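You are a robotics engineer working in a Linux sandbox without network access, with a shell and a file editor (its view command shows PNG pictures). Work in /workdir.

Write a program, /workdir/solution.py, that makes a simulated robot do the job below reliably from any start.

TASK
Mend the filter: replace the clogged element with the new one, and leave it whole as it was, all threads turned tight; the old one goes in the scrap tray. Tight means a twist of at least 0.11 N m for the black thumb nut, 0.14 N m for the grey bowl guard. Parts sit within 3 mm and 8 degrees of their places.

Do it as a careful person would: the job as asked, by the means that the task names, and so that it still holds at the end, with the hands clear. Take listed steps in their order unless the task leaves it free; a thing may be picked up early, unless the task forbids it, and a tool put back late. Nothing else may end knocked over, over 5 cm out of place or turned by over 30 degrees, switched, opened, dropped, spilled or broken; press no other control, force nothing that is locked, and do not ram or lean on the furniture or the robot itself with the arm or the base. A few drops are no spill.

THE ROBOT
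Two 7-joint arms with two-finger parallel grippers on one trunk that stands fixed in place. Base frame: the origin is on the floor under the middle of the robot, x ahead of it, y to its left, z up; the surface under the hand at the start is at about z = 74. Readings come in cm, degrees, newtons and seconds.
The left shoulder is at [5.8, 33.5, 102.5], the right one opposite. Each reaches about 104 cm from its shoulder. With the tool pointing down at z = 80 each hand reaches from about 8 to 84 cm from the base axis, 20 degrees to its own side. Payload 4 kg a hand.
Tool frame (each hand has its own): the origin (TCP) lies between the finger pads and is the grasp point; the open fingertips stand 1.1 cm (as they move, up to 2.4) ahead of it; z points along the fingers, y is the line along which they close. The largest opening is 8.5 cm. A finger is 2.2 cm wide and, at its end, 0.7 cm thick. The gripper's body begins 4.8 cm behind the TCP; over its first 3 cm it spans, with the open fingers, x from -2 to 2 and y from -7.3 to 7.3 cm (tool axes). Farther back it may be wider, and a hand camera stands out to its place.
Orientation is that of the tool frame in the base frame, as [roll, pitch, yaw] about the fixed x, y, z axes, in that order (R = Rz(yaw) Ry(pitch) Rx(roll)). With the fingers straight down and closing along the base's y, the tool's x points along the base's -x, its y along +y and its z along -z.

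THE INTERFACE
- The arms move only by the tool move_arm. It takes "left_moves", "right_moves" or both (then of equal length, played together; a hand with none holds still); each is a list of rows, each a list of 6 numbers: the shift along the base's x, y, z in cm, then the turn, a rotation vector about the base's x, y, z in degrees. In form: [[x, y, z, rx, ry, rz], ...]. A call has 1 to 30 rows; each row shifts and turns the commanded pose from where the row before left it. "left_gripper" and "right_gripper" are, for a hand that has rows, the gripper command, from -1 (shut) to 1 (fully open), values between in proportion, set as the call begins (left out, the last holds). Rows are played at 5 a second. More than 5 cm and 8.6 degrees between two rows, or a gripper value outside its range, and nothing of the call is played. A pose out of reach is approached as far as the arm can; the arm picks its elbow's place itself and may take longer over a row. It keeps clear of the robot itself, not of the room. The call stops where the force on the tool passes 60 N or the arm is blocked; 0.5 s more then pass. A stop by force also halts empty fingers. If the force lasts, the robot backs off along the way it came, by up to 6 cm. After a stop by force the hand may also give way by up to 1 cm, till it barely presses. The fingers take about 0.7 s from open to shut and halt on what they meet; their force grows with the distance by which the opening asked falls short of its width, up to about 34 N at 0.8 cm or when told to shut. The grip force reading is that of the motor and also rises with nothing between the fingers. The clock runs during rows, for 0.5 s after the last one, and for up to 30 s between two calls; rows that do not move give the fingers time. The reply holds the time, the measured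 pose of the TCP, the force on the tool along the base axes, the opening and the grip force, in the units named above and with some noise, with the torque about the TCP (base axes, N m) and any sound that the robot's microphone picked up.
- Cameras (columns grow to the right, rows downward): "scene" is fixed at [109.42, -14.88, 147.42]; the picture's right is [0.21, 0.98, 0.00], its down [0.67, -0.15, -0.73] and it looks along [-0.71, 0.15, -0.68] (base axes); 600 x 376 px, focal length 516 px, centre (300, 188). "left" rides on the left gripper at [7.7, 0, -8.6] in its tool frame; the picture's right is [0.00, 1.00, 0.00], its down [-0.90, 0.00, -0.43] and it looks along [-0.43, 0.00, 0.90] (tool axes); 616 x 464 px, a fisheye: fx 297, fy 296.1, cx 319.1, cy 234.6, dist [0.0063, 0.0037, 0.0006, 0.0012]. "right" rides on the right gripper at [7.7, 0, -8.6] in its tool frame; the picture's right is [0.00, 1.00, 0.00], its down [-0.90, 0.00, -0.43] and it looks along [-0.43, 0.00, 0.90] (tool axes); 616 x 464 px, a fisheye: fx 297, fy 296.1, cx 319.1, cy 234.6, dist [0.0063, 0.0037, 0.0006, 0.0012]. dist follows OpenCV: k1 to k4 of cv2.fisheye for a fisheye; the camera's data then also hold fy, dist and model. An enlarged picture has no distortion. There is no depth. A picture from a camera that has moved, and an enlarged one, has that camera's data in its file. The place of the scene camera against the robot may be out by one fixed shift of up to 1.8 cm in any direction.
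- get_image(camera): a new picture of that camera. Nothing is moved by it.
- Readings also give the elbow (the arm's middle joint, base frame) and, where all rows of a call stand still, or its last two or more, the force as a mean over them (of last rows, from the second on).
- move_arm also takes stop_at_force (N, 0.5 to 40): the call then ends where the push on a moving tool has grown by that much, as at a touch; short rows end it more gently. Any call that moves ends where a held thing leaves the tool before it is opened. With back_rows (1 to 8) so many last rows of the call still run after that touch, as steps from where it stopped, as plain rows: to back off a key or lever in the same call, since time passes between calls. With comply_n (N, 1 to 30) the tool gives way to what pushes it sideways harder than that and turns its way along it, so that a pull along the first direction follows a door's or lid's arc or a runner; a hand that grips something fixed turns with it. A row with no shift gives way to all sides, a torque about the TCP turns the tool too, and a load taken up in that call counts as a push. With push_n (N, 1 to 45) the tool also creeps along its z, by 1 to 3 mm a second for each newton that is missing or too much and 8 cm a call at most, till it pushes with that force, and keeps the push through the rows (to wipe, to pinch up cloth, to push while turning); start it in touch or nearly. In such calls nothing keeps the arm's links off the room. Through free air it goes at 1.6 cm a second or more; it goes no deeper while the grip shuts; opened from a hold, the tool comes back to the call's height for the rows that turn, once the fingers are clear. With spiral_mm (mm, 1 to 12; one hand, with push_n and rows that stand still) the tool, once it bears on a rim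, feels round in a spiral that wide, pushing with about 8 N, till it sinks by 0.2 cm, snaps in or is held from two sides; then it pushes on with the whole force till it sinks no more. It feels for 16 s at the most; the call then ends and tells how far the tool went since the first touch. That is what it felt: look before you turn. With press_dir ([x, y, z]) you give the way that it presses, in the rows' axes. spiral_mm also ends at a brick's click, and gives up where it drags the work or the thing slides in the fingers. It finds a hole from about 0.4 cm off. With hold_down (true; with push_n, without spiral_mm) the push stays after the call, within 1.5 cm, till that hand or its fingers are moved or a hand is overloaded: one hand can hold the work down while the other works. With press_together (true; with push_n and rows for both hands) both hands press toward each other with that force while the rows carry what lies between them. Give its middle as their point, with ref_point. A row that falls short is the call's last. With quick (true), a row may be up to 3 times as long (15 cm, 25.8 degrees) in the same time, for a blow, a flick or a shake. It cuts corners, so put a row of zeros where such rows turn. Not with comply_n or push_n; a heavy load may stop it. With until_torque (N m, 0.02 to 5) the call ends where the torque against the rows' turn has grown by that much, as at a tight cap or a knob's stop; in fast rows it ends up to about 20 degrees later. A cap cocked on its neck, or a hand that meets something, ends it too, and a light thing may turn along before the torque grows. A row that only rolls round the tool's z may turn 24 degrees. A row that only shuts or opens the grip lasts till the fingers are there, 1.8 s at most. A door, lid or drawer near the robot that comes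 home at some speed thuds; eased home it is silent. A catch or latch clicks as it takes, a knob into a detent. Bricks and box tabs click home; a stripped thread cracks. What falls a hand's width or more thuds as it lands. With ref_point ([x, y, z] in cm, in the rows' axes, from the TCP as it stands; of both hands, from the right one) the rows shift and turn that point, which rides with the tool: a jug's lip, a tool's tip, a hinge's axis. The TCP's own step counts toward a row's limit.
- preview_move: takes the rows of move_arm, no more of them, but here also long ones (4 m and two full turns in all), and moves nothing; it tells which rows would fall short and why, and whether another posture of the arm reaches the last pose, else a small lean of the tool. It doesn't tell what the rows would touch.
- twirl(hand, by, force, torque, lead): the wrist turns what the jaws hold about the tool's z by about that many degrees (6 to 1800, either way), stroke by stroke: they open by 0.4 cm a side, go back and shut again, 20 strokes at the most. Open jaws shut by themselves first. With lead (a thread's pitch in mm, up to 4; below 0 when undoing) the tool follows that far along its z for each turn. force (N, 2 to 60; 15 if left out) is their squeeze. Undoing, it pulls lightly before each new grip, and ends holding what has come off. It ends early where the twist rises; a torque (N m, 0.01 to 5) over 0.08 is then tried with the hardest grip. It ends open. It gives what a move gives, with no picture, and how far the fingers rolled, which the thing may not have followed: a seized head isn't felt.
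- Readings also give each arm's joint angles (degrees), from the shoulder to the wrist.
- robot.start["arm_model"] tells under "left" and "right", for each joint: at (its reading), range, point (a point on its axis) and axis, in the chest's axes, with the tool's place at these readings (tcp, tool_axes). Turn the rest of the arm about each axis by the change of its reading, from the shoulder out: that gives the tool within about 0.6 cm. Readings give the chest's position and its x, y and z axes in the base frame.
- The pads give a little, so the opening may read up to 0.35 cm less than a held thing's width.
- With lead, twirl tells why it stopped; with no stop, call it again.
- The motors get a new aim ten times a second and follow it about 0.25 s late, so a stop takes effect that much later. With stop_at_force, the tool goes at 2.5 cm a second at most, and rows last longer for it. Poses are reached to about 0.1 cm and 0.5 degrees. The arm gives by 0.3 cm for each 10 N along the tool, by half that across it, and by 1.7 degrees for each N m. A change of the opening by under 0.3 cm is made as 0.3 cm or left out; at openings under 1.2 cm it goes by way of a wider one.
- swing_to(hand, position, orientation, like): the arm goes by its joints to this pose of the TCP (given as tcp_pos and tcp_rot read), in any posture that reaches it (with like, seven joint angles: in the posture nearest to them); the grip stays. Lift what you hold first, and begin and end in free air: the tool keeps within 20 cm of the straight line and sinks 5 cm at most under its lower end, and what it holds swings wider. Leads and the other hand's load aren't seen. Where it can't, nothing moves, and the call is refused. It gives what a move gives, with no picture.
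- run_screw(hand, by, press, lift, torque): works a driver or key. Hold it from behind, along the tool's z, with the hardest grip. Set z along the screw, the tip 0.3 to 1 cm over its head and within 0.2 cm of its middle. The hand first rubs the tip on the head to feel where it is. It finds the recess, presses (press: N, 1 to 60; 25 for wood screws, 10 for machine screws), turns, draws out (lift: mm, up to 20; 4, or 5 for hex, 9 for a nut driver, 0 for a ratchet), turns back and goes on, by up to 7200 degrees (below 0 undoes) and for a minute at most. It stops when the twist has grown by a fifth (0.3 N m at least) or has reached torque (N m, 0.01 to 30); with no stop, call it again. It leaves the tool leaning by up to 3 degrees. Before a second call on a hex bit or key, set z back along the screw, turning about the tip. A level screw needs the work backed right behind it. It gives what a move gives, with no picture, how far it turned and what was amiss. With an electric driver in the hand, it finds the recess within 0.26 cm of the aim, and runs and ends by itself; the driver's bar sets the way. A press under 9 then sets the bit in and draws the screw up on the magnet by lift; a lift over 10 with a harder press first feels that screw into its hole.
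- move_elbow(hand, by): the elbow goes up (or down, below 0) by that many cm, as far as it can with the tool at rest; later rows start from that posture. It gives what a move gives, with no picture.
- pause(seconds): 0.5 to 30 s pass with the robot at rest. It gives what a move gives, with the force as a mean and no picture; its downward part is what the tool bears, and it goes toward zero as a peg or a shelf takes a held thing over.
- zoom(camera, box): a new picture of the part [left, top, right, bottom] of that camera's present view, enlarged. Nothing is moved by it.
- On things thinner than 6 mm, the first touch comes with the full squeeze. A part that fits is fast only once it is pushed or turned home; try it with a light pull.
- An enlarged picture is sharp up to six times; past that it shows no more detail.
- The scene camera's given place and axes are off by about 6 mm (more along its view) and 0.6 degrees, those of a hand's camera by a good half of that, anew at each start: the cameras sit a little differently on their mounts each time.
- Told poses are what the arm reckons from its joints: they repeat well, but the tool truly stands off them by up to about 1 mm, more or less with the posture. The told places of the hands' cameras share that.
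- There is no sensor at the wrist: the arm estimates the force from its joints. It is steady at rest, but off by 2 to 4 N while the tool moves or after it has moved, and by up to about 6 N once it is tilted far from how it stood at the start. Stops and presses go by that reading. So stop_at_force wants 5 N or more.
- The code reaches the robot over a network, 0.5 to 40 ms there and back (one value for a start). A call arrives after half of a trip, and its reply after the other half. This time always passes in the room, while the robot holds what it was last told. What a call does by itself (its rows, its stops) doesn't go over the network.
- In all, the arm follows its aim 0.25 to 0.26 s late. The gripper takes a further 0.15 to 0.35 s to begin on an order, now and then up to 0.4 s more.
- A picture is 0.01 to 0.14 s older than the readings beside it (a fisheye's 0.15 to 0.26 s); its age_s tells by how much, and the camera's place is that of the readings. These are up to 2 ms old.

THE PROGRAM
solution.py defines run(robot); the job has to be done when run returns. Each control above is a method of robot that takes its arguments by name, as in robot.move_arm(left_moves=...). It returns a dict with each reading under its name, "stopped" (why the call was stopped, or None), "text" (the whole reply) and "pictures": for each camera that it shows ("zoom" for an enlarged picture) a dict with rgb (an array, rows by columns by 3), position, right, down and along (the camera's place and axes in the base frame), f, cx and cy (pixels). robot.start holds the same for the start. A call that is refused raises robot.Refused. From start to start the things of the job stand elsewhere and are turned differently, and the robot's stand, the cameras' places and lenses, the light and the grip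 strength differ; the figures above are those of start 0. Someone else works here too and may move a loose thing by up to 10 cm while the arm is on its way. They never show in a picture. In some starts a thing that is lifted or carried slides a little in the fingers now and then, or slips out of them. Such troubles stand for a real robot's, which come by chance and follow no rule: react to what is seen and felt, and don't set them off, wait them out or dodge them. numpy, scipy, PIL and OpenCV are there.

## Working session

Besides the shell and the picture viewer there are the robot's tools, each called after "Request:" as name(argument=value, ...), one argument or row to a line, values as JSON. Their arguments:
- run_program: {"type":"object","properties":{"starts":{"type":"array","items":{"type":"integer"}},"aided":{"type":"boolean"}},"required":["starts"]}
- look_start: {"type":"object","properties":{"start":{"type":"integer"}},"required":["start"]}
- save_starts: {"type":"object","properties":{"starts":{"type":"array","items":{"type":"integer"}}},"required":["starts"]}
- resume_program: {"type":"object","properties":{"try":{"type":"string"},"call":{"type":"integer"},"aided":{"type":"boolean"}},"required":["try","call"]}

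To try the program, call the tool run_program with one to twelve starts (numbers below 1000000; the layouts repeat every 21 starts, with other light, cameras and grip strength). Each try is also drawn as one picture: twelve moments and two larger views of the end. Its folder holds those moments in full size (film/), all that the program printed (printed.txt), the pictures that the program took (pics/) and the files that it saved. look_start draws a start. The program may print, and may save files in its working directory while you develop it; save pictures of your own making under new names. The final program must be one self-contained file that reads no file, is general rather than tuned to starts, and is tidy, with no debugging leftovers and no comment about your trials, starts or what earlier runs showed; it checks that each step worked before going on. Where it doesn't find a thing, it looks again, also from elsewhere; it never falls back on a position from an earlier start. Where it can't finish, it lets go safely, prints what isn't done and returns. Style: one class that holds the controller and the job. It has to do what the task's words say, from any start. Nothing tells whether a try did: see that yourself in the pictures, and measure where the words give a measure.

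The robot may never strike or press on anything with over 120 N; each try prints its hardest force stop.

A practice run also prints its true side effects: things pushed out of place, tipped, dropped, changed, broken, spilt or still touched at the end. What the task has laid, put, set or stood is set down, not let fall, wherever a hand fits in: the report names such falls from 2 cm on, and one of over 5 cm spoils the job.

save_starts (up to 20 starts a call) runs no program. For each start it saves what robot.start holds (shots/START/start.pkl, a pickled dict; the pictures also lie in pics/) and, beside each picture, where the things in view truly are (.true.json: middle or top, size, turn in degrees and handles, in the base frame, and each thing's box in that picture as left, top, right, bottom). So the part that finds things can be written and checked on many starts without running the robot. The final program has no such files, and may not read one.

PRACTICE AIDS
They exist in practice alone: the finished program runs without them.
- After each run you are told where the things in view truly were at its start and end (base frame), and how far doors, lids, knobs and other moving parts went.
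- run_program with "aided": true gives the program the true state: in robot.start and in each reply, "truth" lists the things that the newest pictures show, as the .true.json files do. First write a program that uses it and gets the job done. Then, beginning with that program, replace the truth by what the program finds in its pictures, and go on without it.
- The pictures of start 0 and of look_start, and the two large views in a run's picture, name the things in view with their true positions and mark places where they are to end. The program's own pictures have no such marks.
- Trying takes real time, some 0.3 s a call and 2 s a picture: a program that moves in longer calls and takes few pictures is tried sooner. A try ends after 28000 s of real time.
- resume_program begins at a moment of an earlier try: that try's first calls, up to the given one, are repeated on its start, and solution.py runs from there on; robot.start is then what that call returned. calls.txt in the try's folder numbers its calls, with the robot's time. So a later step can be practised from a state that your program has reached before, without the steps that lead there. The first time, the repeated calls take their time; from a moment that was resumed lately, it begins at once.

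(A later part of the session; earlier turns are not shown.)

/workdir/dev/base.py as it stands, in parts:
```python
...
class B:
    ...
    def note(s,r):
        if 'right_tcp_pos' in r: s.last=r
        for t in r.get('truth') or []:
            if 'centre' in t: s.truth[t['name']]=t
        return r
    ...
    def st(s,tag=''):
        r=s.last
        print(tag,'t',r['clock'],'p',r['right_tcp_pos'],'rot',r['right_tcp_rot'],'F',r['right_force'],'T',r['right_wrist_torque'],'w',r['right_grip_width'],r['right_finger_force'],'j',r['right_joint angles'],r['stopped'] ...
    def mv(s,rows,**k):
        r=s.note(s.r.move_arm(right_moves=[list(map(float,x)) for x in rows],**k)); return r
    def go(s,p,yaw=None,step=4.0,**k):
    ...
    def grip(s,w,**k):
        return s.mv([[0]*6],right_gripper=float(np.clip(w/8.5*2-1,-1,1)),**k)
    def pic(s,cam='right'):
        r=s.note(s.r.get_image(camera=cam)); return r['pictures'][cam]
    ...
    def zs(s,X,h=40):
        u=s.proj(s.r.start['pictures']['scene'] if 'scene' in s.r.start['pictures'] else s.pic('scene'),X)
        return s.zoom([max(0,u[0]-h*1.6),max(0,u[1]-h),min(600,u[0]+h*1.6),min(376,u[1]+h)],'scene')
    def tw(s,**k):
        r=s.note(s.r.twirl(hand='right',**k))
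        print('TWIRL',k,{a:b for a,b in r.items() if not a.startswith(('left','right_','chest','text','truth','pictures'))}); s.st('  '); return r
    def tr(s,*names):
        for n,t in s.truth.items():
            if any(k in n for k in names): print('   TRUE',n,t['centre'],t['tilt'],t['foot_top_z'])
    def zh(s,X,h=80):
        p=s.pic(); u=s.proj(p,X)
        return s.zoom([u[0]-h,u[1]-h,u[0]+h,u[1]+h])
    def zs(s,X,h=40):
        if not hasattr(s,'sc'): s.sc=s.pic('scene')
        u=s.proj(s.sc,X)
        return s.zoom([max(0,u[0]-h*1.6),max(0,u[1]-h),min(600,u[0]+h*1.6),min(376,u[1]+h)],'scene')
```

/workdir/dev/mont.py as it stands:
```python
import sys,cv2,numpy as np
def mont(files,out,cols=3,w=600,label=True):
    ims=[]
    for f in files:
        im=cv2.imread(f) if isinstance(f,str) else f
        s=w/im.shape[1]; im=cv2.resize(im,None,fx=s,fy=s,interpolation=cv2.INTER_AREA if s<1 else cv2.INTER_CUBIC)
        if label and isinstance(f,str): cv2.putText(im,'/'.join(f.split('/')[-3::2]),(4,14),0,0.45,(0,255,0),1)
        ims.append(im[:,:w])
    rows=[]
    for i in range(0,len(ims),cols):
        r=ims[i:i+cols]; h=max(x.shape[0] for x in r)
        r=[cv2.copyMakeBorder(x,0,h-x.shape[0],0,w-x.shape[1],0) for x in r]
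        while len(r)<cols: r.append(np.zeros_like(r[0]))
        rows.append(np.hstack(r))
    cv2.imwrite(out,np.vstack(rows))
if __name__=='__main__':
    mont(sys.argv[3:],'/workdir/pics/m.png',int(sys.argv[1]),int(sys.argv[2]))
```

Request:
resume_program(
  try="004_start4",
  call=25,
  aided=true,
)

```text
start 4: the program ran to its end; ended at 137 s after 4 calls; force stops 0; side effects: none; picture: runs/005_start4/film.png
truly, at the start (base frame, cm): new element middle [64.2, -13.3, 75.6], turned -10.0 degrees; blue baffle middle [58.7, -0.7, 83.4], turned -45.0 degrees; clear filter cover middle [58.7, -0.7, 83.0], turned -45.0 degrees; grey bowl guard middle [58.7, -0.7, 82.7], turned -45.0 degrees; clogged element middle [58.7, -0.7, 81.4], turned -45.0 degrees; scrap tray top [46.0, 16.3, 74.4], turned -45.0 degrees; scrap tray middle [46.0, 16.3, 75.4], turned -45.0 degrees; leaflet middle [72.9, 16.1, 87.3], turned -47.0 degrees
truly, at the end (base frame, cm): new element middle [64.2, -13.3, 75.6], turned -10.0 degrees; blue baffle middle [58.7, -0.7, 83.4], turned -45.0 degrees; clear filter cover middle [58.7, -0.7, 83.0], turned -45.0 degrees; black thumb nut middle [58.7, -0.7, 84.5], turned -45.0 degrees; grey bowl guard middle [58.7, -0.7, 83.1], turned 138.0 degrees; clogged element middle [58.7, -0.7, 81.4], turned -45.0 degrees; scrap tray top [46.0, 16.3, 74.4], turned -45.0 degrees; leaflet middle [72.9, 16.1, 87.3], turned -47.0 degrees; scrap tray middle [46.0, 16.3, 75.4], turned -45.0 degrees
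TWIRL {'by': -1800, 'force': 30, 'lead': -2} {'stopped': None, 'clock': 136.6, 'fingers rolled': -608.0, 'strokes': 6}
   t 136.6 p [58.7, -0.87, 86.2] rot [180.0, 0.3, 96.7] F [-0.9, -0.6, 0.8] T [0.19, -0.05, 0.08] w 7.07 0.1 j [23.3, 52.5, -18.7, 60.7, 16.0, 69.1, 56.0] None
3, 96.7]
right_force: [-0.9, -0.6, 0.8]
right_mean force: [-0.85, -0.5, 0.67]
right_wrist_torque: [0.19, -0.05, 0.08]
right_grip_width: 7.07
right_finger_force: 0.1
right_joint angles: [23.3, 52.5, -18.7, 60.7, 16.0, 69.1, 56.0]
right_elbow: [36.79, -20.39, 128.19]
chest position: [0.02, 0.01, 102.47]
chest axes: [[1.0, 0.0, 0.0], [0.0, 1.0, 0.0], [0.0, 0.0, 1.0]]
fingers rolled: -608.0
strokes: 6
   TRUE clear filter cover [58.7, -0.7, 83.0] 0 [78.6, 87.4]
   TRUE grey bowl guard [58.7, -0.7, 83.1] 0 [79.2, 87.0]
```

```bash
cd /workdir; cat runs/005_start4/calls.txt | tail -5; cat > dev/e2.py <<'E'
def run(robot):
    b=B(robot)
    b.note(robot.pause(seconds=0.5))
    F=np.array([58.7,-0.7])
    for i in range(3):
        r=b.tw(by=-1800,force=30,lead=-1.5); print(r['text'][-100:])
        b.zs([*F,84]); b.tr('guard','cover'); print(b.truth['grey bowl guard'])
        if r['right_grip_width']<5.2: break
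    else: return
    b.grip(0); b.st()
    p=b.p
    b.go(p+[0,0,3],step=0.5,stop_at_force=10); b.st('lift'); b.zs([*F,84]); b.tr('guard','cover')
    b.go([*F,95.5],step=1); b.st('lift'); b.zs([*F,88],50); b.pic(); b.tr('guard','cover')
E
cat dev/base.py dev/e2.py > solution.py
```

```text
25 53.8 s twirl
26 54.8 s pause
27 136.6 s twirl
28 136.6 s get_image
29 136.6 s zoom
```

Request:
resume_program(
  try="005_start4",
  call=27,
  aided=true,
)

```text
start 4: the program ran to its end; ended at 358 s after 8 calls; force stops 0; side effects: none; picture: runs/006_start4/film.png
truly, at the start (base frame, cm): new element middle [64.2, -13.3, 75.6], turned -10.0 degrees; blue baffle middle [58.7, -0.7, 83.4], turned -45.0 degrees; clear filter cover middle [58.7, -0.7, 83.0], turned -45.0 degrees; grey bowl guard middle [58.7, -0.7, 82.7], turned -45.0 degrees; clogged element middle [58.7, -0.7, 81.4], turned -45.0 degrees; scrap tray top [46.0, 16.3, 74.4], turned -45.0 degrees; scrap tray middle [46.0, 16.3, 75.4], turned -45.0 degrees; leaflet middle [72.9, 16.1, 87.3], turned -47.0 degrees
truly, at the end (base frame, cm): new element middle [64.2, -13.3, 75.6], turned -10.0 degrees; blue baffle middle [58.7, -0.7, 83.4], turned -45.0 degrees; clear filter cover middle [58.7, -0.7, 83.0], turned -45.0 degrees; black thumb nut middle [58.7, -0.7, 84.5], turned -45.0 degrees; grey bowl guard middle [58.7, -0.7, 83.1], turned 138.0 degrees; clogged element middle [58.7, -0.7, 81.4], turned -45.0 degrees; scrap tray top [46.0, 16.3, 74.4], turned -45.0 degrees; leaflet middle [72.9, 16.1, 87.3], turned -47.0 degrees; scrap tray middle [46.0, 16.3, 75.4], turned -45.0 degrees
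TWIRL {'by': -1800, 'force': 30, 'lead': -1.5} {'stopped': None, 'clock': 223.2, 'fingers rolled': -403.0, 'strokes': 9}
   t 223.2 p [58.45, -0.46, 87.03] rot [179.9, 0.5, -43.5] F [-1.0, -0.5, 0.7] T [0.18, -0.06, -0.03] w 7.13 0.1 j [37.1, 50.7, 12.8, 60.7, -10.9, 69.9, -68.6] None
7]
chest axes: [[1.0, 0.0, 0.0], [0.0, 1.0, 0.0], [0.0, 0.0, 1.0]]
fingers rolled: -403.0
strokes: 9
   TRUE clear filter cover [58.7, -0.7, 83.0] 0 [78.6, 87.4]
   TRUE grey bowl guard [58.7, -0.7, 83.1] 0 [79.2, 87.0]
{'name': 'grey bowl guard', 'centre': [58.7, -0.7, 83.1], 'size': [5.6, 5.6, 7.8], 'yaw': 138.0, 'tilt': 0, 'foot_top_z': [79.2, 87.0]}
TWIRL {'by': -1800, 'force': 30, 'lead': -1.5} {'stopped': None, 'clock': 295.5, 'fingers rolled': -509.0, 'strokes': 8}
   t 295.5 p [58.69, -0.7, 87.53] rot [179.9, -0.5, 103.8] F [-1.1, -0.9, -0.3] T [0.15, -0.27, -0.01] w 7.16 0.1 j [22.5, 51.8, -20.1, 60.1, 16.2, 70.3, 63.1] None
7]
chest axes: [[1.0, 0.0, 0.0], [0.0, 1.0, 0.0], [0.0, 0.0, 1.0]]
fingers rolled: -509.0
strokes: 8
   TRUE clear filter cover [58.7, -0.7, 83.0] 0 [78.6, 87.4]
   TRUE grey bowl guard [58.7, -0.7, 83.1] 0 [79.2, 87.0]
{'name': 'grey bowl guard', 'centre': [58.7, -0.7, 83.1], 'size': [5.6, 5.6, 7.8], 'yaw': 138.0, 'tilt': 0, 'foot_top_z': [79.2, 87.0]}
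TWIRL {'by': -1800, 'force': 30, 'lead': -1.5} {'stopped': None, 'clock': 357.8, 'fingers rolled': -470.0, 'strokes': 7}
   t 357.8 p [58.68, -0.72, 87.87] rot [179.7, 0.3, -146.1] F [-1.4, 0.3, 0.3] T [0.03, -0.23, 0.05] w 7.07 0.1 j [14.2, 56.4, -42.8, 59.4, 35.5, 75.5, 162.7] None
7]
chest axes: [[1.0, 0.0, 0.0], [0.0, 1.0, 0.0], [0.0, 0.0, 1.0]]
fingers rolled: -470.0
strokes: 7
   TRUE clear filter cover [58.7, -0.7, 83.0] 0 [78.6, 87.4]
   TRUE grey bowl guard [58.7, -0.7, 83.1] 0 [79.2, 87.0]
{'name': 'grey bowl guard', 'centre': [58.7, -0.7, 83.1], 'size': [5.6, 5.6, 7.8], 'yaw': 138.0, 'tilt': 0, 'foot_top_z': [79.2, 87.0]}
```

```bash
cd /workdir; ls runs/006_start4/pics runs/005_start4/pics| tr '\n' ' '; python3 dev/mont.py 3 600 $(ls runs/005_start4/pics/*zoom.png | tail -n 1) $(ls runs/006_start4/pics/*zoom.png | tail -n 3) runs/006_start4/film/04* runs/006_start4/film/08*
```

```text
runs/005_start4/pics: 035_scene.json 035_scene.png 036_zoom.json 036_zoom.png  runs/006_start4/pics: 039_scene.json 039_scene.png 040_zoom.json 040_zoom.png 043_zoom.json 043_zoom.png 046_zoom.json 046_zoom.png 
```

View /workdir/pics/m.png

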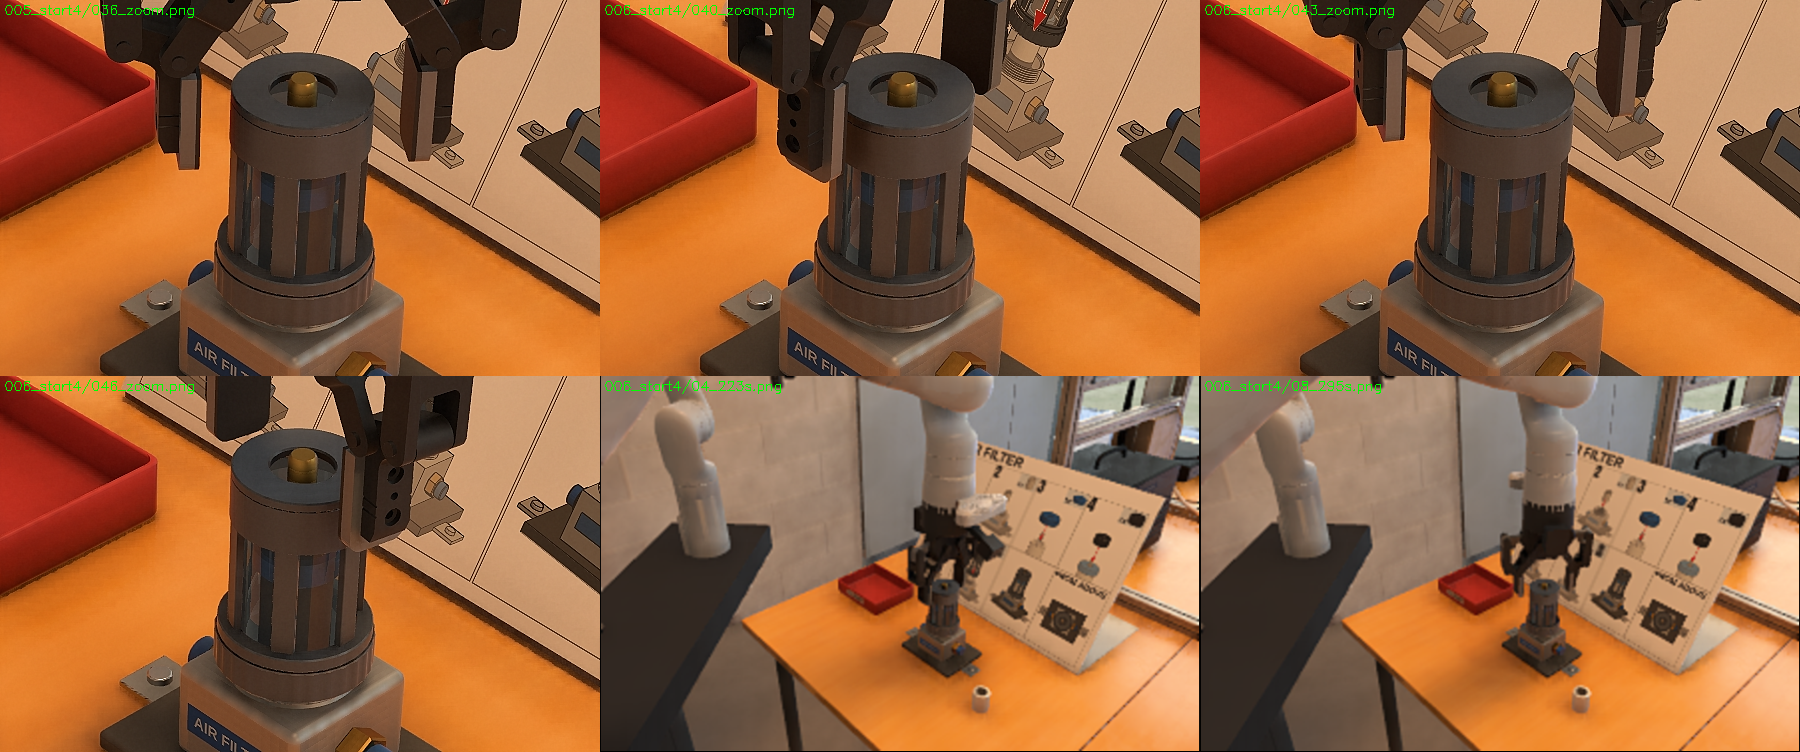

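```bash
cd /workdir; cat >> dev/base.py <<'E'
    def sh(s,tag=''):
        r=s.last
        print(tag,'t',r['clock'],'p',r['right_tcp_pos'],'yaw %.0f'%s.yaw,'F',r['right_force'],'Tz',r['right_wrist_torque'][2],'w',r['right_grip_width'],r['right_finger_force'],r['stopped'] or '',[ (k,v) for k,v in r.items() if 'sound' in k or 'hear' in k] or '')
E
cat > dev/e2.py <<'E'
def run(robot):
    b=B(robot)
    b.note(robot.pause(seconds=0.5))
    F=np.array([58.7,-0.7])
    b.go([*F,86.0],0); b.sh()
    b.grip(0); b.sh('grip')
    for i in range(4):
        b.mv([[0,0,0,0,0,5]]*3); b.sh('turn')
    b.zs([*F,84]); print(b.truth['grey bowl guard'])
    for i in range(6):
        b.mv([[0,0,0.1,0,0,0]]*1+[[0]*6]*2); b.sh('pull')
    b.zs([*F,84]); print(b.truth['grey bowl guard'])
    print(b.last['text'][-300:])
E
cat dev/base.py dev/e2.py > solution.py
```

```text
(no output)
```

Request:
resume_program(
  try="005_start4",
  call=27,
  aided=true,
)

```text
start 4: the program ran to its end; ended at 154 s after 16 calls; force stops 0; side effects: filter guard is still touched; picture: runs/007_start4/film.png
truly, at the start (base frame, cm): new element middle [64.2, -13.3, 75.6], turned -10.0 degrees; blue baffle middle [58.7, -0.7, 83.4], turned -45.0 degrees; clear filter cover middle [58.7, -0.7, 83.0], turned -45.0 degrees; grey bowl guard middle [58.7, -0.7, 82.7], turned -45.0 degrees; clogged element middle [58.7, -0.7, 81.4], turned -45.0 degrees; scrap tray top [46.0, 16.3, 74.4], turned -45.0 degrees; scrap tray middle [46.0, 16.3, 75.4], turned -45.0 degrees; leaflet middle [72.9, 16.1, 87.3], turned -47.0 degrees
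truly, at the end (base frame, cm): new element middle [64.2, -13.3, 75.6], turned -10.0 degrees; blue baffle middle [58.7, -0.7, 83.4], turned -45.0 degrees; clear filter cover middle [58.7, -0.7, 83.0], turned -45.0 degrees; black thumb nut middle [58.7, -0.7, 84.5], turned -45.0 degrees; grey bowl guard middle [58.7, -0.8, 83.6], turned 138.0 degrees; clogged element middle [58.7, -0.7, 81.4], turned -45.0 degrees; scrap tray top [46.0, 16.3, 74.4], turned -45.0 degrees; leaflet middle [72.9, 16.1, 87.3], turned -47.0 degrees; scrap tray middle [46.0, 16.3, 75.4], turned -45.0 degrees
 t 140.8 p [58.71, -0.75, 86.0] yaw 0 F [0.0, -0.7, 0.8] Tz -0.05 w 7.07 0.1  
grip t 142.8 p [58.67, -0.7, 86.04] yaw 0 F [-0.2, 2.2, 0.5] Tz -0.14 w 4.77 30.3  
turn t 143.9 p [58.78, -0.69, 86.04] yaw 14 F [2.3, 3.6, 0.0] Tz -0.56 w 4.71 29.6  
turn t 145.1 p [58.76, -0.67, 86.03] yaw 29 F [0.4, 1.5, -0.1] Tz -0.39 w 4.77 30.0  
turn t 146.2 p [58.73, -0.68, 86.04] yaw 44 F [0.2, 1.5, 1.1] Tz -0.37 w 4.77 30.9  
turn t 147.3 p [58.7, -0.71, 86.07] yaw 59 F [-1.2, 1.4, 0.2] Tz -0.36 w 4.77 30.4  
{'name': 'grey bowl guard', 'centre': [58.7, -0.7, 83.1], 'size': [5.6, 5.6, 7.8], 'yaw': 138.0, 'tilt': 0, 'foot_top_z': [79.2, 87.0]}
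pull t 148.5 p [58.7, -0.71, 86.07] yaw 59 F [-0.3, 2.3, -0.1] Tz -0.34 w 4.77 29.9  
pull t 149.6 p [58.7, -0.71, 86.07] yaw 59 F [0.2, 2.9, -1.4] Tz -0.34 w 4.77 29.7  
pull t 150.7 p [58.71, -0.79, 86.39] yaw 60 F [0.8, 0.0, 0.5] Tz -0.07 w 4.77 29.8  
pull t 151.8 p [58.7, -0.77, 86.44] yaw 60 F [0.7, -0.4, -0.2] Tz -0.07 w 4.77 29.8  
pull t 152.9 p [58.69, -0.74, 86.52] yaw 60 F [0.7, -0.7, 0.1] Tz -0.1 w 4.77 29.6  
pull t 154.1 p [58.7, -0.78, 86.62] yaw 60 F [0.5, -0.5, 0.4] Tz -0.1 w 4.77 29.9  
{'name': 'grey bowl guard', 'centre': [58.7, -0.8, 83.6], 'size': [5.6, 5.6, 7.8], 'yaw': 138.0, 'tilt': 0, 'foot_top_z': [79.7, 87.5]}
dth: 4.77
right_finger_force: 29.9
right_joint angles: [26.7, 51.3, -10.6, 60.6, 8.9, 68.8, 23.3]
right_elbow: [35.47, -18.77, 128.89]
right joints allow a turn about the tool's z of: [230.0, -170.0]
chest position: [0.02, 0.01, 102.47]
chest axes: [[1.0, 0.0, 0.0], [0.0, 1.0, 0.0], [0.0, 0.0, 1.0]]
```

```bash
cd /workdir; cat > dev/e3.py <<'E'
def run(robot):
    b=B(robot)
    b.note(robot.pause(seconds=0.5))
    F=np.array([58.7,-0.7]); u=np.array([.707,-.707]); v=np.array([.707,.707])
    G=F-13*u-4*v; C=F-13*u-14*v
    b.go([*F,95.2],step=1); b.sh('lift'); b.zs([*F,88],50); b.pic(); b.tr('guard','cover')
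    b.go([*G,95.2],step=2); b.go([*G,82],step=2); b.sh()
    b.go([*G,80],step=0.3,stop_at_force=6); b.sh('down'); b.pic(); b.tr('guard')
    b.grip(7); b.go([*G,93]); b.zh([*G,81.8]); b.tr('guard')
    b.go([*F,92]); b.zh([*F,86]); b.zs([*F,84])
    b.grip(6); b.go([*F,85.2],step=2); b.grip(0); b.sh('grip'); b.pic()
    for i in range(4):
        b.mv([[0,0,0.2,0,0,0]]*1+[[0]*6]*2); b.sh('pull')
    b.go([*F,93],step=1); b.sh('lift'); b.zs([*F,88],50); b.pic(); b.tr('cover')
    b.go([*C,93],step=2); b.go([*C,81.6],step=2); b.sh()
    b.go([*C,79.6],step=0.3,stop_at_force=6); b.sh('down'); b.pic(); b.tr('cover')
    b.grip(6); b.go([*C,90]); b.zh([*C,81]); b.tr('cover')
    b.go([*F,90]); b.zh([*F,85],50); b.zs([*F,83],30)
    b.grip(4); b.go([*F,86.5],step=2); b.zs([*F,83],30); b.grip(2.6); b.zs([*F,83],30); b.sh()
E
cat dev/base.py dev/e3.py > solution.py; tail -2 runs/007_start4/calls.txt
```

```text
42 154.1 s move_arm
43 154.1 s zoom
```

Request:
resume_program(
  try="007_start4",
  call=43,
  aided=true,
)

```text
start 4: the program ran to its end; ended at 191 s after 45 calls; force stops 0; side effects: none; picture: runs/008_start4/film.png
truly, at the start (base frame, cm): new element middle [64.2, -13.3, 75.6], turned -10.0 degrees; blue baffle middle [58.7, -0.7, 83.4], turned -45.0 degrees; clear filter cover middle [58.7, -0.7, 83.0], turned -45.0 degrees; grey bowl guard middle [58.7, -0.7, 82.7], turned -45.0 degrees; clogged element middle [58.7, -0.7, 81.4], turned -45.0 degrees; scrap tray top [46.0, 16.3, 74.4], turned -45.0 degrees; scrap tray middle [46.0, 16.3, 75.4], turned -45.0 degrees; leaflet middle [72.9, 16.1, 87.3], turned -47.0 degrees
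truly, at the end (base frame, cm): new element middle [64.2, -13.3, 75.6], turned -10.0 degrees; blue baffle middle [58.7, -0.7, 83.4], turned -45.0 degrees; clear filter cover middle [39.6, -1.4, 78.4], turned -45.0 degrees; black thumb nut middle [58.7, -0.7, 84.5], turned -45.0 degrees; grey bowl guard middle [46.7, 5.7, 77.9], turned 138.0 degrees; clogged element middle [58.7, -0.7, 81.4], turned -45.0 degrees; scrap tray top [46.0, 16.3, 74.4], turned -45.0 degrees; leaflet middle [72.9, 16.1, 87.3], turned -47.0 degrees; scrap tray middle [46.0, 16.3, 75.4], turned -45.0 degrees
lift t 157.4 p [58.64, -0.65, 95.21] yaw 60 F [-1.0, -1.1, -1.1] Tz -0.04 w 4.77 30.4  
   TRUE clear filter cover [58.7, -0.7, 83.0] 0 [78.6, 87.4]
   TRUE grey bowl guard [58.6, -0.6, 92.2] 0 [88.3, 96.1]
 t 161.3 p [46.71, 5.61, 82.04] yaw 60 F [-0.2, -1.2, -0.3] Tz 0.03 w 4.77 30.1  
down t 163.0 p [46.74, 5.75, 80.9] yaw 60 F [-0.4, -1.5, 0.9] Tz 0.01 w 4.77 29.8 stopped in row 6 (right hand): the force on the tool changed by as much as was asked; the commanded pose now lies on the row's line, as far along as the tool got 
   TRUE grey bowl guard [46.7, 5.7, 77.9] 0 [74.0, 81.8]
   TRUE grey bowl guard [46.7, 5.7, 77.9] 0 [74.0, 81.8]
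grip t 171.2 p [58.74, -0.71, 85.19] yaw 60 F [-0.9, -0.7, 0.2] Tz 0.06 w 3.97 30.4  
pull t 172.3 p [58.72, -0.71, 85.36] yaw 60 F [-0.2, -1.4, -0.5] Tz 0.07 w 3.97 30.2  
pull t 173.4 p [58.71, -0.71, 85.52] yaw 60 F [0.8, -0.9, -0.7] Tz 0.02 w 3.97 29.8  
pull t 174.6 p [58.73, -0.72, 85.72] yaw 60 F [-0.7, -0.4, -0.5] Tz 0.04 w 3.97 30.4  
pull t 175.7 p [58.75, -0.71, 85.94] yaw 60 F [-1.2, -0.1, -0.1] Tz 0.02 w 3.97 30.7  
lift t 177.8 p [58.63, -0.67, 93.05] yaw 60 F [-0.1, 0.2, -1.3] Tz -0.08 w 3.97 30.0  
   TRUE clear filter cover [58.6, -0.7, 90.8] 0 [86.4, 95.3]
 t 182.1 p [39.65, -1.39, 81.51] yaw 60 F [0.3, -0.9, -0.5] Tz 0.08 w 3.97 30.2  
down t 183.8 p [39.57, -1.41, 80.6] yaw 60 F [-0.7, -1.3, 1.4] Tz 0.11 w 3.97 30.7 stopped in row 6 (right hand): the force on the tool changed by as much as was asked; the commanded pose now lies on the row's line, as far along as the tool got 
   TRUE clear filter cover [39.6, -1.4, 78.4] 0 [74.0, 82.8]
   TRUE clear filter cover [39.6, -1.4, 78.4] 0 [74.0, 82.8]
 t 191.4 p [58.71, -0.67, 86.5] yaw 60 F [0.3, -1.1, 0.4] Tz 0.15 w 2.64 0.0
```

```bash
cd /workdir; python3 dev/mont.py 5 380 $(ls runs/008_start4/pics/*.png | grep -v scene)
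```

```text
(no output)
```

View /workdir/pics/m.png

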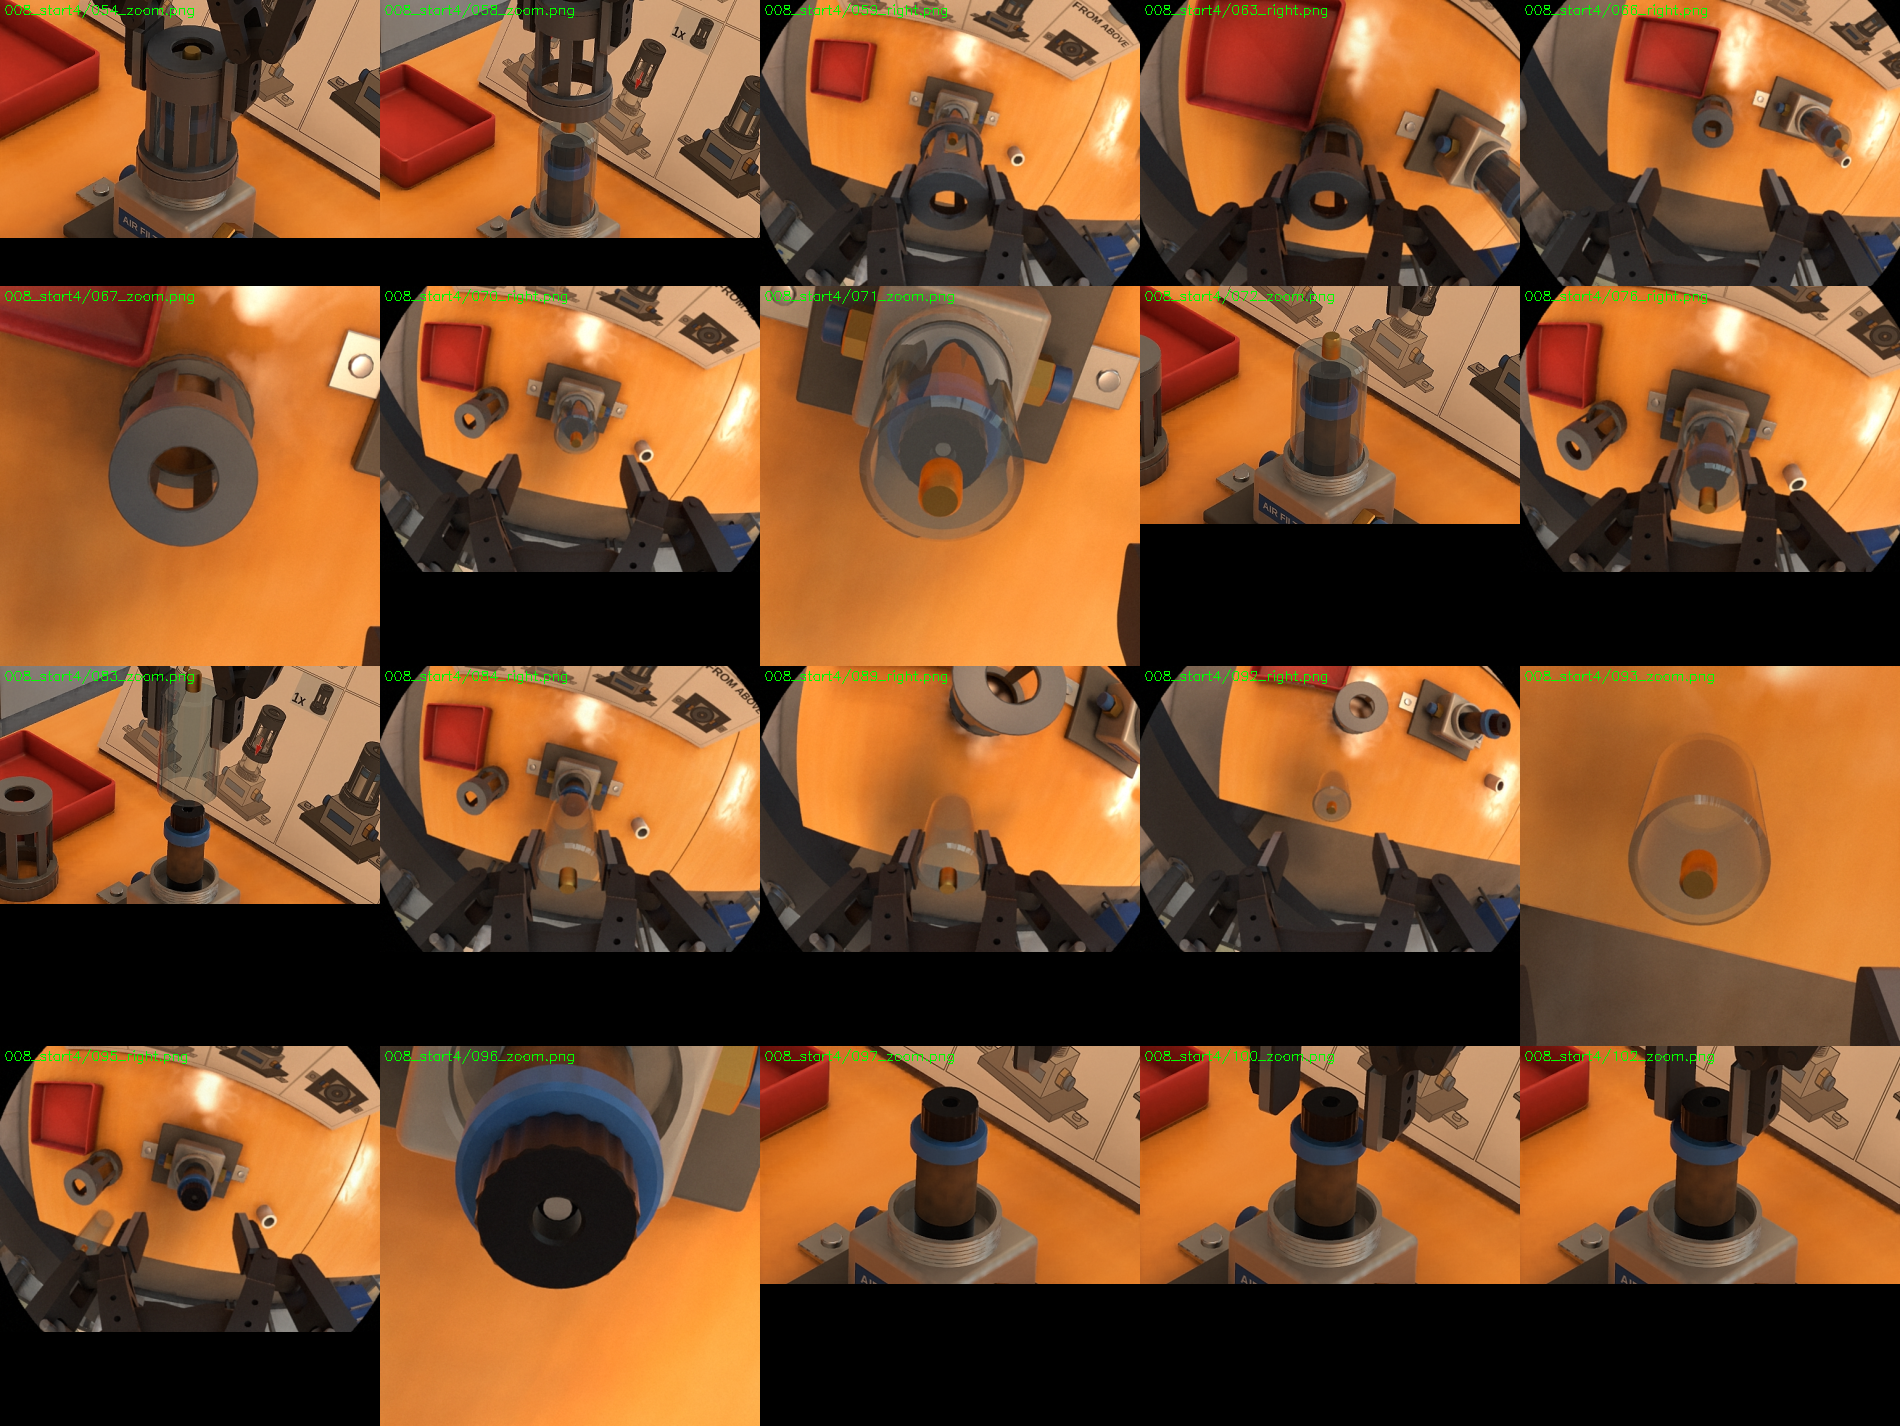

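```bash
cd /workdir; cat > dev/e4.py <<'E'
def run(robot):
    b=B(robot)
    b.note(robot.pause(seconds=0.5))
    F=np.array([58.7,-0.7]); u=np.array([.707,-.707]); v=np.array([.707,.707])
    z=86.45
    for s in range(6):
        b.grip(3.4); b.go([*F,z],-120); b.go([*F,z]); b.sh('open')
        b.grip(0); b.sh('grip')
        if s==0:
            b.zh([*F,85],50)
            for i in range(5):
                b.mv([[0,0,0,0,0,3]]*2); b.sh(' t')
        n=int((180-b.yaw)/20)
        for k in range(0,n,5):
            b.mv([[0,0,0.1*20/360,0,0,20]]*min(5,n-k)); b.sh(' turn')
        z0=b.p[2]
        b.mv([[0,0,0.1,0,0,0]]*3+[[0]*6]*2); b.sh('pull')
        b.zs([*F,83],30); print(b.truth['black thumb nut'])
        if b.p[2]-z0>0.22 and b.truth['black thumb nut']['centre'][2]>85.2: break
        b.mv([[0,0,-0.1,0,0,0]]*3); z+=0.08
E
cat dev/base.py dev/e4.py > solution.py; tail -2 runs/008_start4/calls.txt
```

```text
87 191.4 s move_arm
88 191.4 s zoom
```

Request:
resume_program(
  try="008_start4",
  call=88,
  aided=true,
)

```text
start 4: the program ran to its end; ended at 322 s after 74 calls; force stops 0; side effects: filter nut is still touched; picture: runs/009_start4/film.png
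truly, at the start (base frame, cm): new element middle [64.2, -13.3, 75.6], turned -10.0 degrees; blue baffle middle [58.7, -0.7, 83.4], turned -45.0 degrees; clear filter cover middle [58.7, -0.7, 83.0], turned -45.0 degrees; grey bowl guard middle [58.7, -0.7, 82.7], turned -45.0 degrees; clogged element middle [58.7, -0.7, 81.4], turned -45.0 degrees; scrap tray top [46.0, 16.3, 74.4], turned -45.0 degrees; scrap tray middle [46.0, 16.3, 75.4], turned -45.0 degrees; leaflet middle [72.9, 16.1, 87.3], turned -47.0 degrees
truly, at the end (base frame, cm): new element middle [64.2, -13.3, 75.6], turned -10.0 degrees; blue baffle middle [58.7, -0.7, 83.4], turned -45.0 degrees; clear filter cover middle [39.6, -1.4, 78.4], turned -45.0 degrees; black thumb nut middle [58.7, -0.7, 85.0], turned -117.0 degrees; grey bowl guard middle [46.7, 5.7, 77.9], turned 138.0 degrees; clogged element middle [58.7, -0.7, 81.4], turned -45.0 degrees; scrap tray top [46.0, 16.3, 74.4], turned -45.0 degrees; leaflet middle [72.9, 16.1, 87.3], turned -47.0 degrees; scrap tray middle [46.0, 16.3, 75.4], turned -45.0 degrees
w -120 F [-1.2, -1.3, 0.2] Tz 0.01 w 2.2 30.8  
 turn t 249.5 p [58.73, -0.73, 86.64] yaw -20 F [1.6, -0.2, 1.0] Tz 0.12 w 2.2 30.2  
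 turn t 251.8 p [58.69, -0.63, 86.66] yaw 80 F [-0.7, 2.7, -0.7] Tz 0.02 w 2.2 30.7  
 turn t 254.0 p [58.63, -0.73, 86.68] yaw 180 F [-1.9, 2.3, 0.7] Tz 0.11 w 2.2 30.8  
pull t 255.6 p [58.64, -0.73, 86.68] yaw 180 F [-2.3, 1.0, -4.0] Tz 0.1 w 2.2 31.1  
{'name': 'black thumb nut', 'centre': [58.7, -0.7, 84.7], 'size': [2.3, 2.3, 1.2], 'yaw': 104.0, 'tilt': 0, 'foot_top_z': [84.1, 85.3]}
open t 267.2 p [58.69, -0.69, 86.7] yaw -120 F [0.1, -0.6, 0.7] Tz -0.06 w 3.44 0.0  
grip t 268.5 p [58.66, -0.77, 86.71] yaw -120 F [-0.8, -0.4, 1.2] Tz -0.06 w 2.2 31.1  
 turn t 270.7 p [58.75, -0.71, 86.76] yaw -20 F [2.4, 0.7, -0.5] Tz -0.07 w 2.2 30.5  
 turn t 273.1 p [58.69, -0.63, 86.76] yaw 80 F [-0.3, 2.4, -0.3] Tz -0.07 w 2.2 30.5  
 turn t 275.3 p [58.62, -0.71, 86.8] yaw 180 F [-3.5, 2.0, -0.4] Tz 0.0 w 2.2 31.3  
pull t 276.8 p [58.63, -0.71, 86.8] yaw 180 F [-3.0, 1.4, -5.1] Tz 0.03 w 2.2 31.0  
{'name': 'black thumb nut', 'centre': [58.7, -0.7, 84.8], 'size': [2.3, 2.3, 1.2], 'yaw': 45.0, 'tilt': 0, 'foot_top_z': [84.2, 85.4]}
open t 288.5 p [58.62, -0.59, 86.72] yaw -120 F [-0.1, 0.5, 0.5] Tz -0.05 w 3.44 0.0  
grip t 289.8 p [58.66, -0.74, 86.73] yaw -120 F [-0.9, -2.7, 1.1] Tz -0.06 w 2.2 30.6  
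 turn t 292.0 p [58.73, -0.69, 86.76] yaw -20 F [1.5, -1.4, 0.6] Tz -0.02 w 2.2 30.8  
 turn t 295.0 p [58.69, -0.64, 86.79] yaw 80 F [-0.5, -0.3, -2.8] Tz 0.14 w 2.2 31.2  
 turn t 297.1 p [58.64, -0.69, 86.83] yaw 160 F [-1.7, -0.8, -4.2] Tz 0.01 w 2.2 30.2  
pull t 298.6 p [58.65, -0.69, 86.84] yaw 160 F [-1.0, -0.4, -10.8] Tz 0.03 w 2.23 31.0  
{'name': 'black thumb nut', 'centre': [58.7, -0.7, 84.9], 'size': [2.3, 2.3, 1.2], 'yaw': -35.0, 'tilt': 0, 'foot_top_z': [84.3, 85.5]}
open t 311.2 p [58.75, -0.68, 86.83] yaw -120 F [-0.2, 0.0, -0.6] Tz 0.08 w 3.44 0.1  
grip t 312.5 p [58.7, -0.65, 86.85] yaw -120 F [-2.5, 0.7, -0.1] Tz 0.09 w 2.29 31.1  
 turn t 314.7 p [58.67, -0.69, 86.89] yaw -20 F [-4.5, 1.2, 0.6] Tz -0.02 w 2.29 31.2  
 turn t 317.0 p [58.68, -0.71, 86.92] yaw 80 F [-4.6, -0.2, 1.0] Tz 0.11 w 2.29 30.9  
 turn t 319.0 p [58.7, -0.7, 86.94] yaw 160 F [-5.5, 0.0, 0.2] Tz 0.12 w 2.29 30.9  
pull t 320.5 p [58.71, -0.71, 86.94] yaw 160 F [-4.7, 0.6, -4.0] Tz 0.15 w 2.29 30.3  
{'name': 'black thumb nut', 'centre': [58.7, -0.7, 85.0], 'size': [2.3, 2.3, 1.2], 'yaw': -117.0, 'tilt': 0, 'foot_top_z': [84.4, 85.6]}
```

```bash
cd /workdir; head -20 runs/009_start4/printed.txt | cut -c1-170; tail -2 runs/009_start4/calls.txt
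cat > dev/e4.py <<'E'
def run(robot):
    b=B(robot)
    b.note(robot.pause(seconds=0.5))
    F=np.array([58.7,-0.7]); u=np.array([.707,-.707]); v=np.array([.707,.707])
    z=86.95
    for s in range(6):
        b.grip(3.4); b.go([*F,z],-120); b.go([*F,z]); b.sh('open')
        b.grip(0); b.sh('grip')
        n=int((181-b.yaw)/20)
        for k in range(0,n,5):
            b.mv([[0,0,0.1*20/360,0,0,20]]*min(5,n-k)); b.sh(' turn')
        z0=b.p[2]
        b.mv([[0,0,0.1,0,0,0]]*3+[[0]*6]*2); b.sh('pull')
        b.zs([*F,83],30); print(b.truth['black thumb nut'])
        if b.p[2]-z0>0.18: break
        b.mv([[0,0,-0.1,0,0,0]]*3); z+=0.08
    else: return
    b.go([*F,89],step=0.5); b.zh([*F,86],50); b.zs([*F,83],30)
E
cat dev/base.py dev/e4.py > solution.py
```

```text
open t 199.2 p [58.67, -0.71, 86.49] yaw -120 F [-1.0, -1.5, -0.1] Tz -0.02 w 3.44 0.1  
grip t 200.6 p [58.67, -0.72, 86.4] yaw -120 F [-0.7, -1.2, 0.4] Tz -0.02 w 2.2 31.1  
 t t 201.6 p [58.67, -0.72, 86.4] yaw -114 F [-0.1, -1.7, 0.9] Tz -0.11 w 2.2 30.7  
 t t 202.6 p [58.67, -0.72, 86.4] yaw -108 F [-1.1, 0.5, -1.0] Tz -0.05 w 2.2 31.1  
 t t 203.5 p [58.68, -0.72, 86.4] yaw -102 F [-1.0, -0.8, 0.4] Tz -0.08 w 2.2 31.2  
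 t t 204.4 p [58.68, -0.72, 86.41] yaw -96 F [-1.1, -1.2, 1.2] Tz 0.03 w 2.2 30.6  
 t t 205.3 p [58.68, -0.72, 86.41] yaw -90 F [0.0, -1.1, -0.3] Tz 0.08 w 2.2 30.4  
 turn t 207.0 p [58.7, -0.68, 86.44] yaw 10 F [1.8, 1.0, 0.4] Tz -0.09 w 2.2 31.3  
 turn t 210.0 p [58.68, -0.65, 86.47] yaw 110 F [-1.4, 0.2, -0.5] Tz 0.06 w 2.2 30.7  
 turn t 211.5 p [58.66, -0.68, 86.49] yaw 170 F [-1.0, -0.7, -1.6] Tz -0.01 w 2.2 31.0  
pull t 213.1 p [58.66, -0.68, 86.49] yaw 170 F [-0.5, 0.0, -8.0] Tz 0.01 w 2.2 31.0  
{'name': 'black thumb nut', 'centre': [58.7, -0.7, 84.6], 'size': [2.3, 2.3, 1.2], 'yaw': -115.0, 'tilt': 0, 'foot_top_z': [84.0, 85.2]}
open t 225.3 p [58.74, -0.66, 86.52] yaw -120 F [-1.6, -0.2, -0.2] Tz 0.09 w 3.44 0.1  
grip t 226.4 p [58.7, -0.7, 86.5] yaw -120 F [-1.8, -0.7, -0.1] Tz 0.07 w 2.29 30.7  
 turn t 228.5 p [58.7, -0.69, 86.53] yaw -19 F [-3.2, -2.1, -0.6] Tz 0.06 w 2.29 30.8  
 turn t 230.8 p [58.69, -0.68, 86.56] yaw 80 F [-3.8, -1.6, 0.3] Tz -0.01 w 2.29 30.8  
 turn t 232.7 p [58.69, -0.7, 86.57] yaw 160 F [-4.5, -1.5, 0.1] Tz 0.02 w 2.29 30.6  
pull t 234.2 p [58.7, -0.7, 86.57] yaw 160 F [-3.2, 0.1, -5.3] Tz 0.05 w 2.29 30.9  
{'name': 'black thumb nut', 'centre': [58.7, -0.7, 84.6], 'size': [2.3, 2.3, 1.2], 'yaw': 165.0, 'tilt': 0, 'foot_top_z': [84.0, 85.2]}
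open t 245.8 p [58.66, -0.81, 86.56] yaw -120 F [-1.2, -1.4, 0.3] Tz 0.16 w 3.41 0.0  
161 320.5 s zoom
162 321.7 s move_arm
```

Request:
resume_program(
  try="009_start4",
  call=162,
  aided=true,
)

```text
start 4: the program ran to its end; ended at 366 s after 27 calls; force stops 0; side effects: filter nut is still touched; picture: runs/010_start4/film.png
truly, at the start (base frame, cm): new element middle [64.2, -13.3, 75.6], turned -10.0 degrees; blue baffle middle [58.7, -0.7, 83.4], turned -45.0 degrees; clear filter cover middle [58.7, -0.7, 83.0], turned -45.0 degrees; grey bowl guard middle [58.7, -0.7, 82.7], turned -45.0 degrees; clogged element middle [58.7, -0.7, 81.4], turned -45.0 degrees; scrap tray top [46.0, 16.3, 74.4], turned -45.0 degrees; scrap tray middle [46.0, 16.3, 75.4], turned -45.0 degrees; leaflet middle [72.9, 16.1, 87.3], turned -47.0 degrees
truly, at the end (base frame, cm): new element middle [64.2, -13.3, 75.6], turned -10.0 degrees; blue baffle middle [58.7, -0.7, 83.4], turned -45.0 degrees; clear filter cover middle [39.6, -1.4, 78.4], turned -45.0 degrees; black thumb nut middle [58.7, -0.7, 87.1], turned 122.0 degrees; grey bowl guard middle [46.7, 5.7, 77.9], turned 138.0 degrees; clogged element middle [58.7, -0.7, 81.4], turned -45.0 degrees; scrap tray top [46.0, 16.3, 74.4], turned -45.0 degrees; leaflet middle [72.9, 16.1, 87.3], turned -47.0 degrees; scrap tray middle [46.0, 16.3, 75.4], turned -45.0 degrees
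open t 333.6 p [58.72, -0.64, 86.96] yaw -120 F [-1.7, -2.0, 0.1] Tz 0.04 w 3.35 0.0  
grip t 334.7 p [58.72, -0.65, 86.98] yaw -120 F [-1.3, -1.8, 0.6] Tz 0.02 w 2.29 30.6  
 turn t 336.9 p [58.66, -0.68, 87.0] yaw -20 F [-4.9, -2.4, -0.3] Tz 0.03 w 2.29 31.3  
 turn t 339.2 p [58.69, -0.73, 87.02] yaw 80 F [-4.5, -3.2, -0.3] Tz 0.08 w 2.29 30.7  
 turn t 341.6 p [58.74, -0.69, 87.05] yaw 180 F [-1.1, -2.5, -1.6] Tz 0.02 w 2.29 30.8  
pull t 343.1 p [58.74, -0.69, 87.05] yaw 180 F [-0.1, -3.2, -7.4] Tz 0.02 w 2.29 31.1  
{'name': 'black thumb nut', 'centre': [58.7, -0.7, 85.1], 'size': [2.3, 2.3, 1.2], 'yaw': -178.0, 'tilt': 0, 'foot_top_z': [84.5, 85.7]}
open t 355.2 p [58.67, -0.64, 86.99] yaw -120 F [-1.6, -2.1, 0.3] Tz -0.1 w 3.41 0.0  
grip t 356.3 p [58.7, -0.65, 87.01] yaw -120 F [-0.8, -1.8, 0.2] Tz -0.09 w 2.29 30.9  
 turn t 358.5 p [58.66, -0.66, 87.03] yaw -20 F [-0.4, -1.2, 0.6] Tz 0.1 w 2.29 30.7  
 turn t 360.8 p [58.69, -0.74, 87.05] yaw 80 F [-1.5, -0.5, -0.1] Tz -0.08 w 2.29 30.9  
 turn t 363.0 p [58.68, -0.73, 87.18] yaw 180 F [-1.9, -1.1, -0.2] Tz -0.02 w 2.29 31.0  
pull t 364.6 p [58.68, -0.73, 87.39] yaw 180 F [-1.3, -1.0, -0.2] Tz 0.01 w 2.29 31.2  
{'name': 'black thumb nut', 'centre': [58.7, -0.7, 85.4], 'size': [2.3, 2.3, 1.2], 'yaw': 122.0, 'tilt': 0, 'foot_top_z': [84.8, 86.0]}
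```

```bash
cd /workdir; tail -1 runs/010_start4/calls.txt
cat > dev/e5.py <<'E'
def run(robot):
    b=B(robot)
    b.note(robot.pause(seconds=0.5))
    F=np.array([58.7,-0.7]); u=np.array([.707,-.707]); v=np.array([.707,.707])
    N=F-4*u-14*v; Bf=F+3*u-14*v; T=np.array([46,16.3])
    def put(P,z,name,w):
        b.go([*P,90],step=3); b.go([*P,z+0.8],step=3); b.go([*P,z-0.6],step=0.2,stop_at_force=5); b.sh('down'); b.zh([*P,74.5],60); b.tr(name)
        b.grip(w); b.go([*P,82],step=2); b.zh([*P,74.5],50); b.tr(name); b.go([*P,90])
    put(N,76.55,'nut',3.5)
    b.go([*F,89]); b.zh([*F,84],50); b.zs([*F,83],30)
    b.grip(4.5); b.go([*F,85.5],step=2); b.go([*F,85.5]); b.grip(0); b.sh('grip'); b.zh([*F,84],60); b.zs([*F,83],30)
    b.go([*F,88],step=0.5); b.sh('up'); b.zh([*F,86],60); b.tr('baffle')
    put(Bf,76.5,'baffle',4.3)
    b.go([*F,89]); b.zh([*F,84],50); b.zs([*F,83],30)
    b.grip(4.0); b.go([*F,83.8],step=2); b.go([*F,83.8]); b.grip(0); b.sh('grip'); b.zh([*F,82],60); b.zs([*F,83],30)
    b.go([*F,89.5],step=0.5); b.sh('up'); b.zh([*F,87],60); b.tr('clog')
    b.go([*F,92]);b.go([*T,92]); b.go([*T,80]); b.go([*T,77.5],step=0.2,stop_at_force=5); b.sh('down'); b.grip(3.6); b.go([*T,92]); b.pic(); b.tr('clog')
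    b.go([*F,92]); b.go([*F,89]); b.zh([*F,83],60); b.zs([*F,82],30)
    P=F+14*u-14*v; b.go([*P,89]); b.go([*P,78])
    for w in (0,2.3,3.1,4,4.8,6,8.5):
        b.grip(w); b.go([*P,77.0]); b.go([*P,74.6],step=0.1,stop_at_force=5); b.sh('touch %s'%w); b.go([*P,77.5])
    b.go([*P,90])
E
cat dev/base.py dev/e5.py > solution.py
```

```text
189 366.0 s zoom
```

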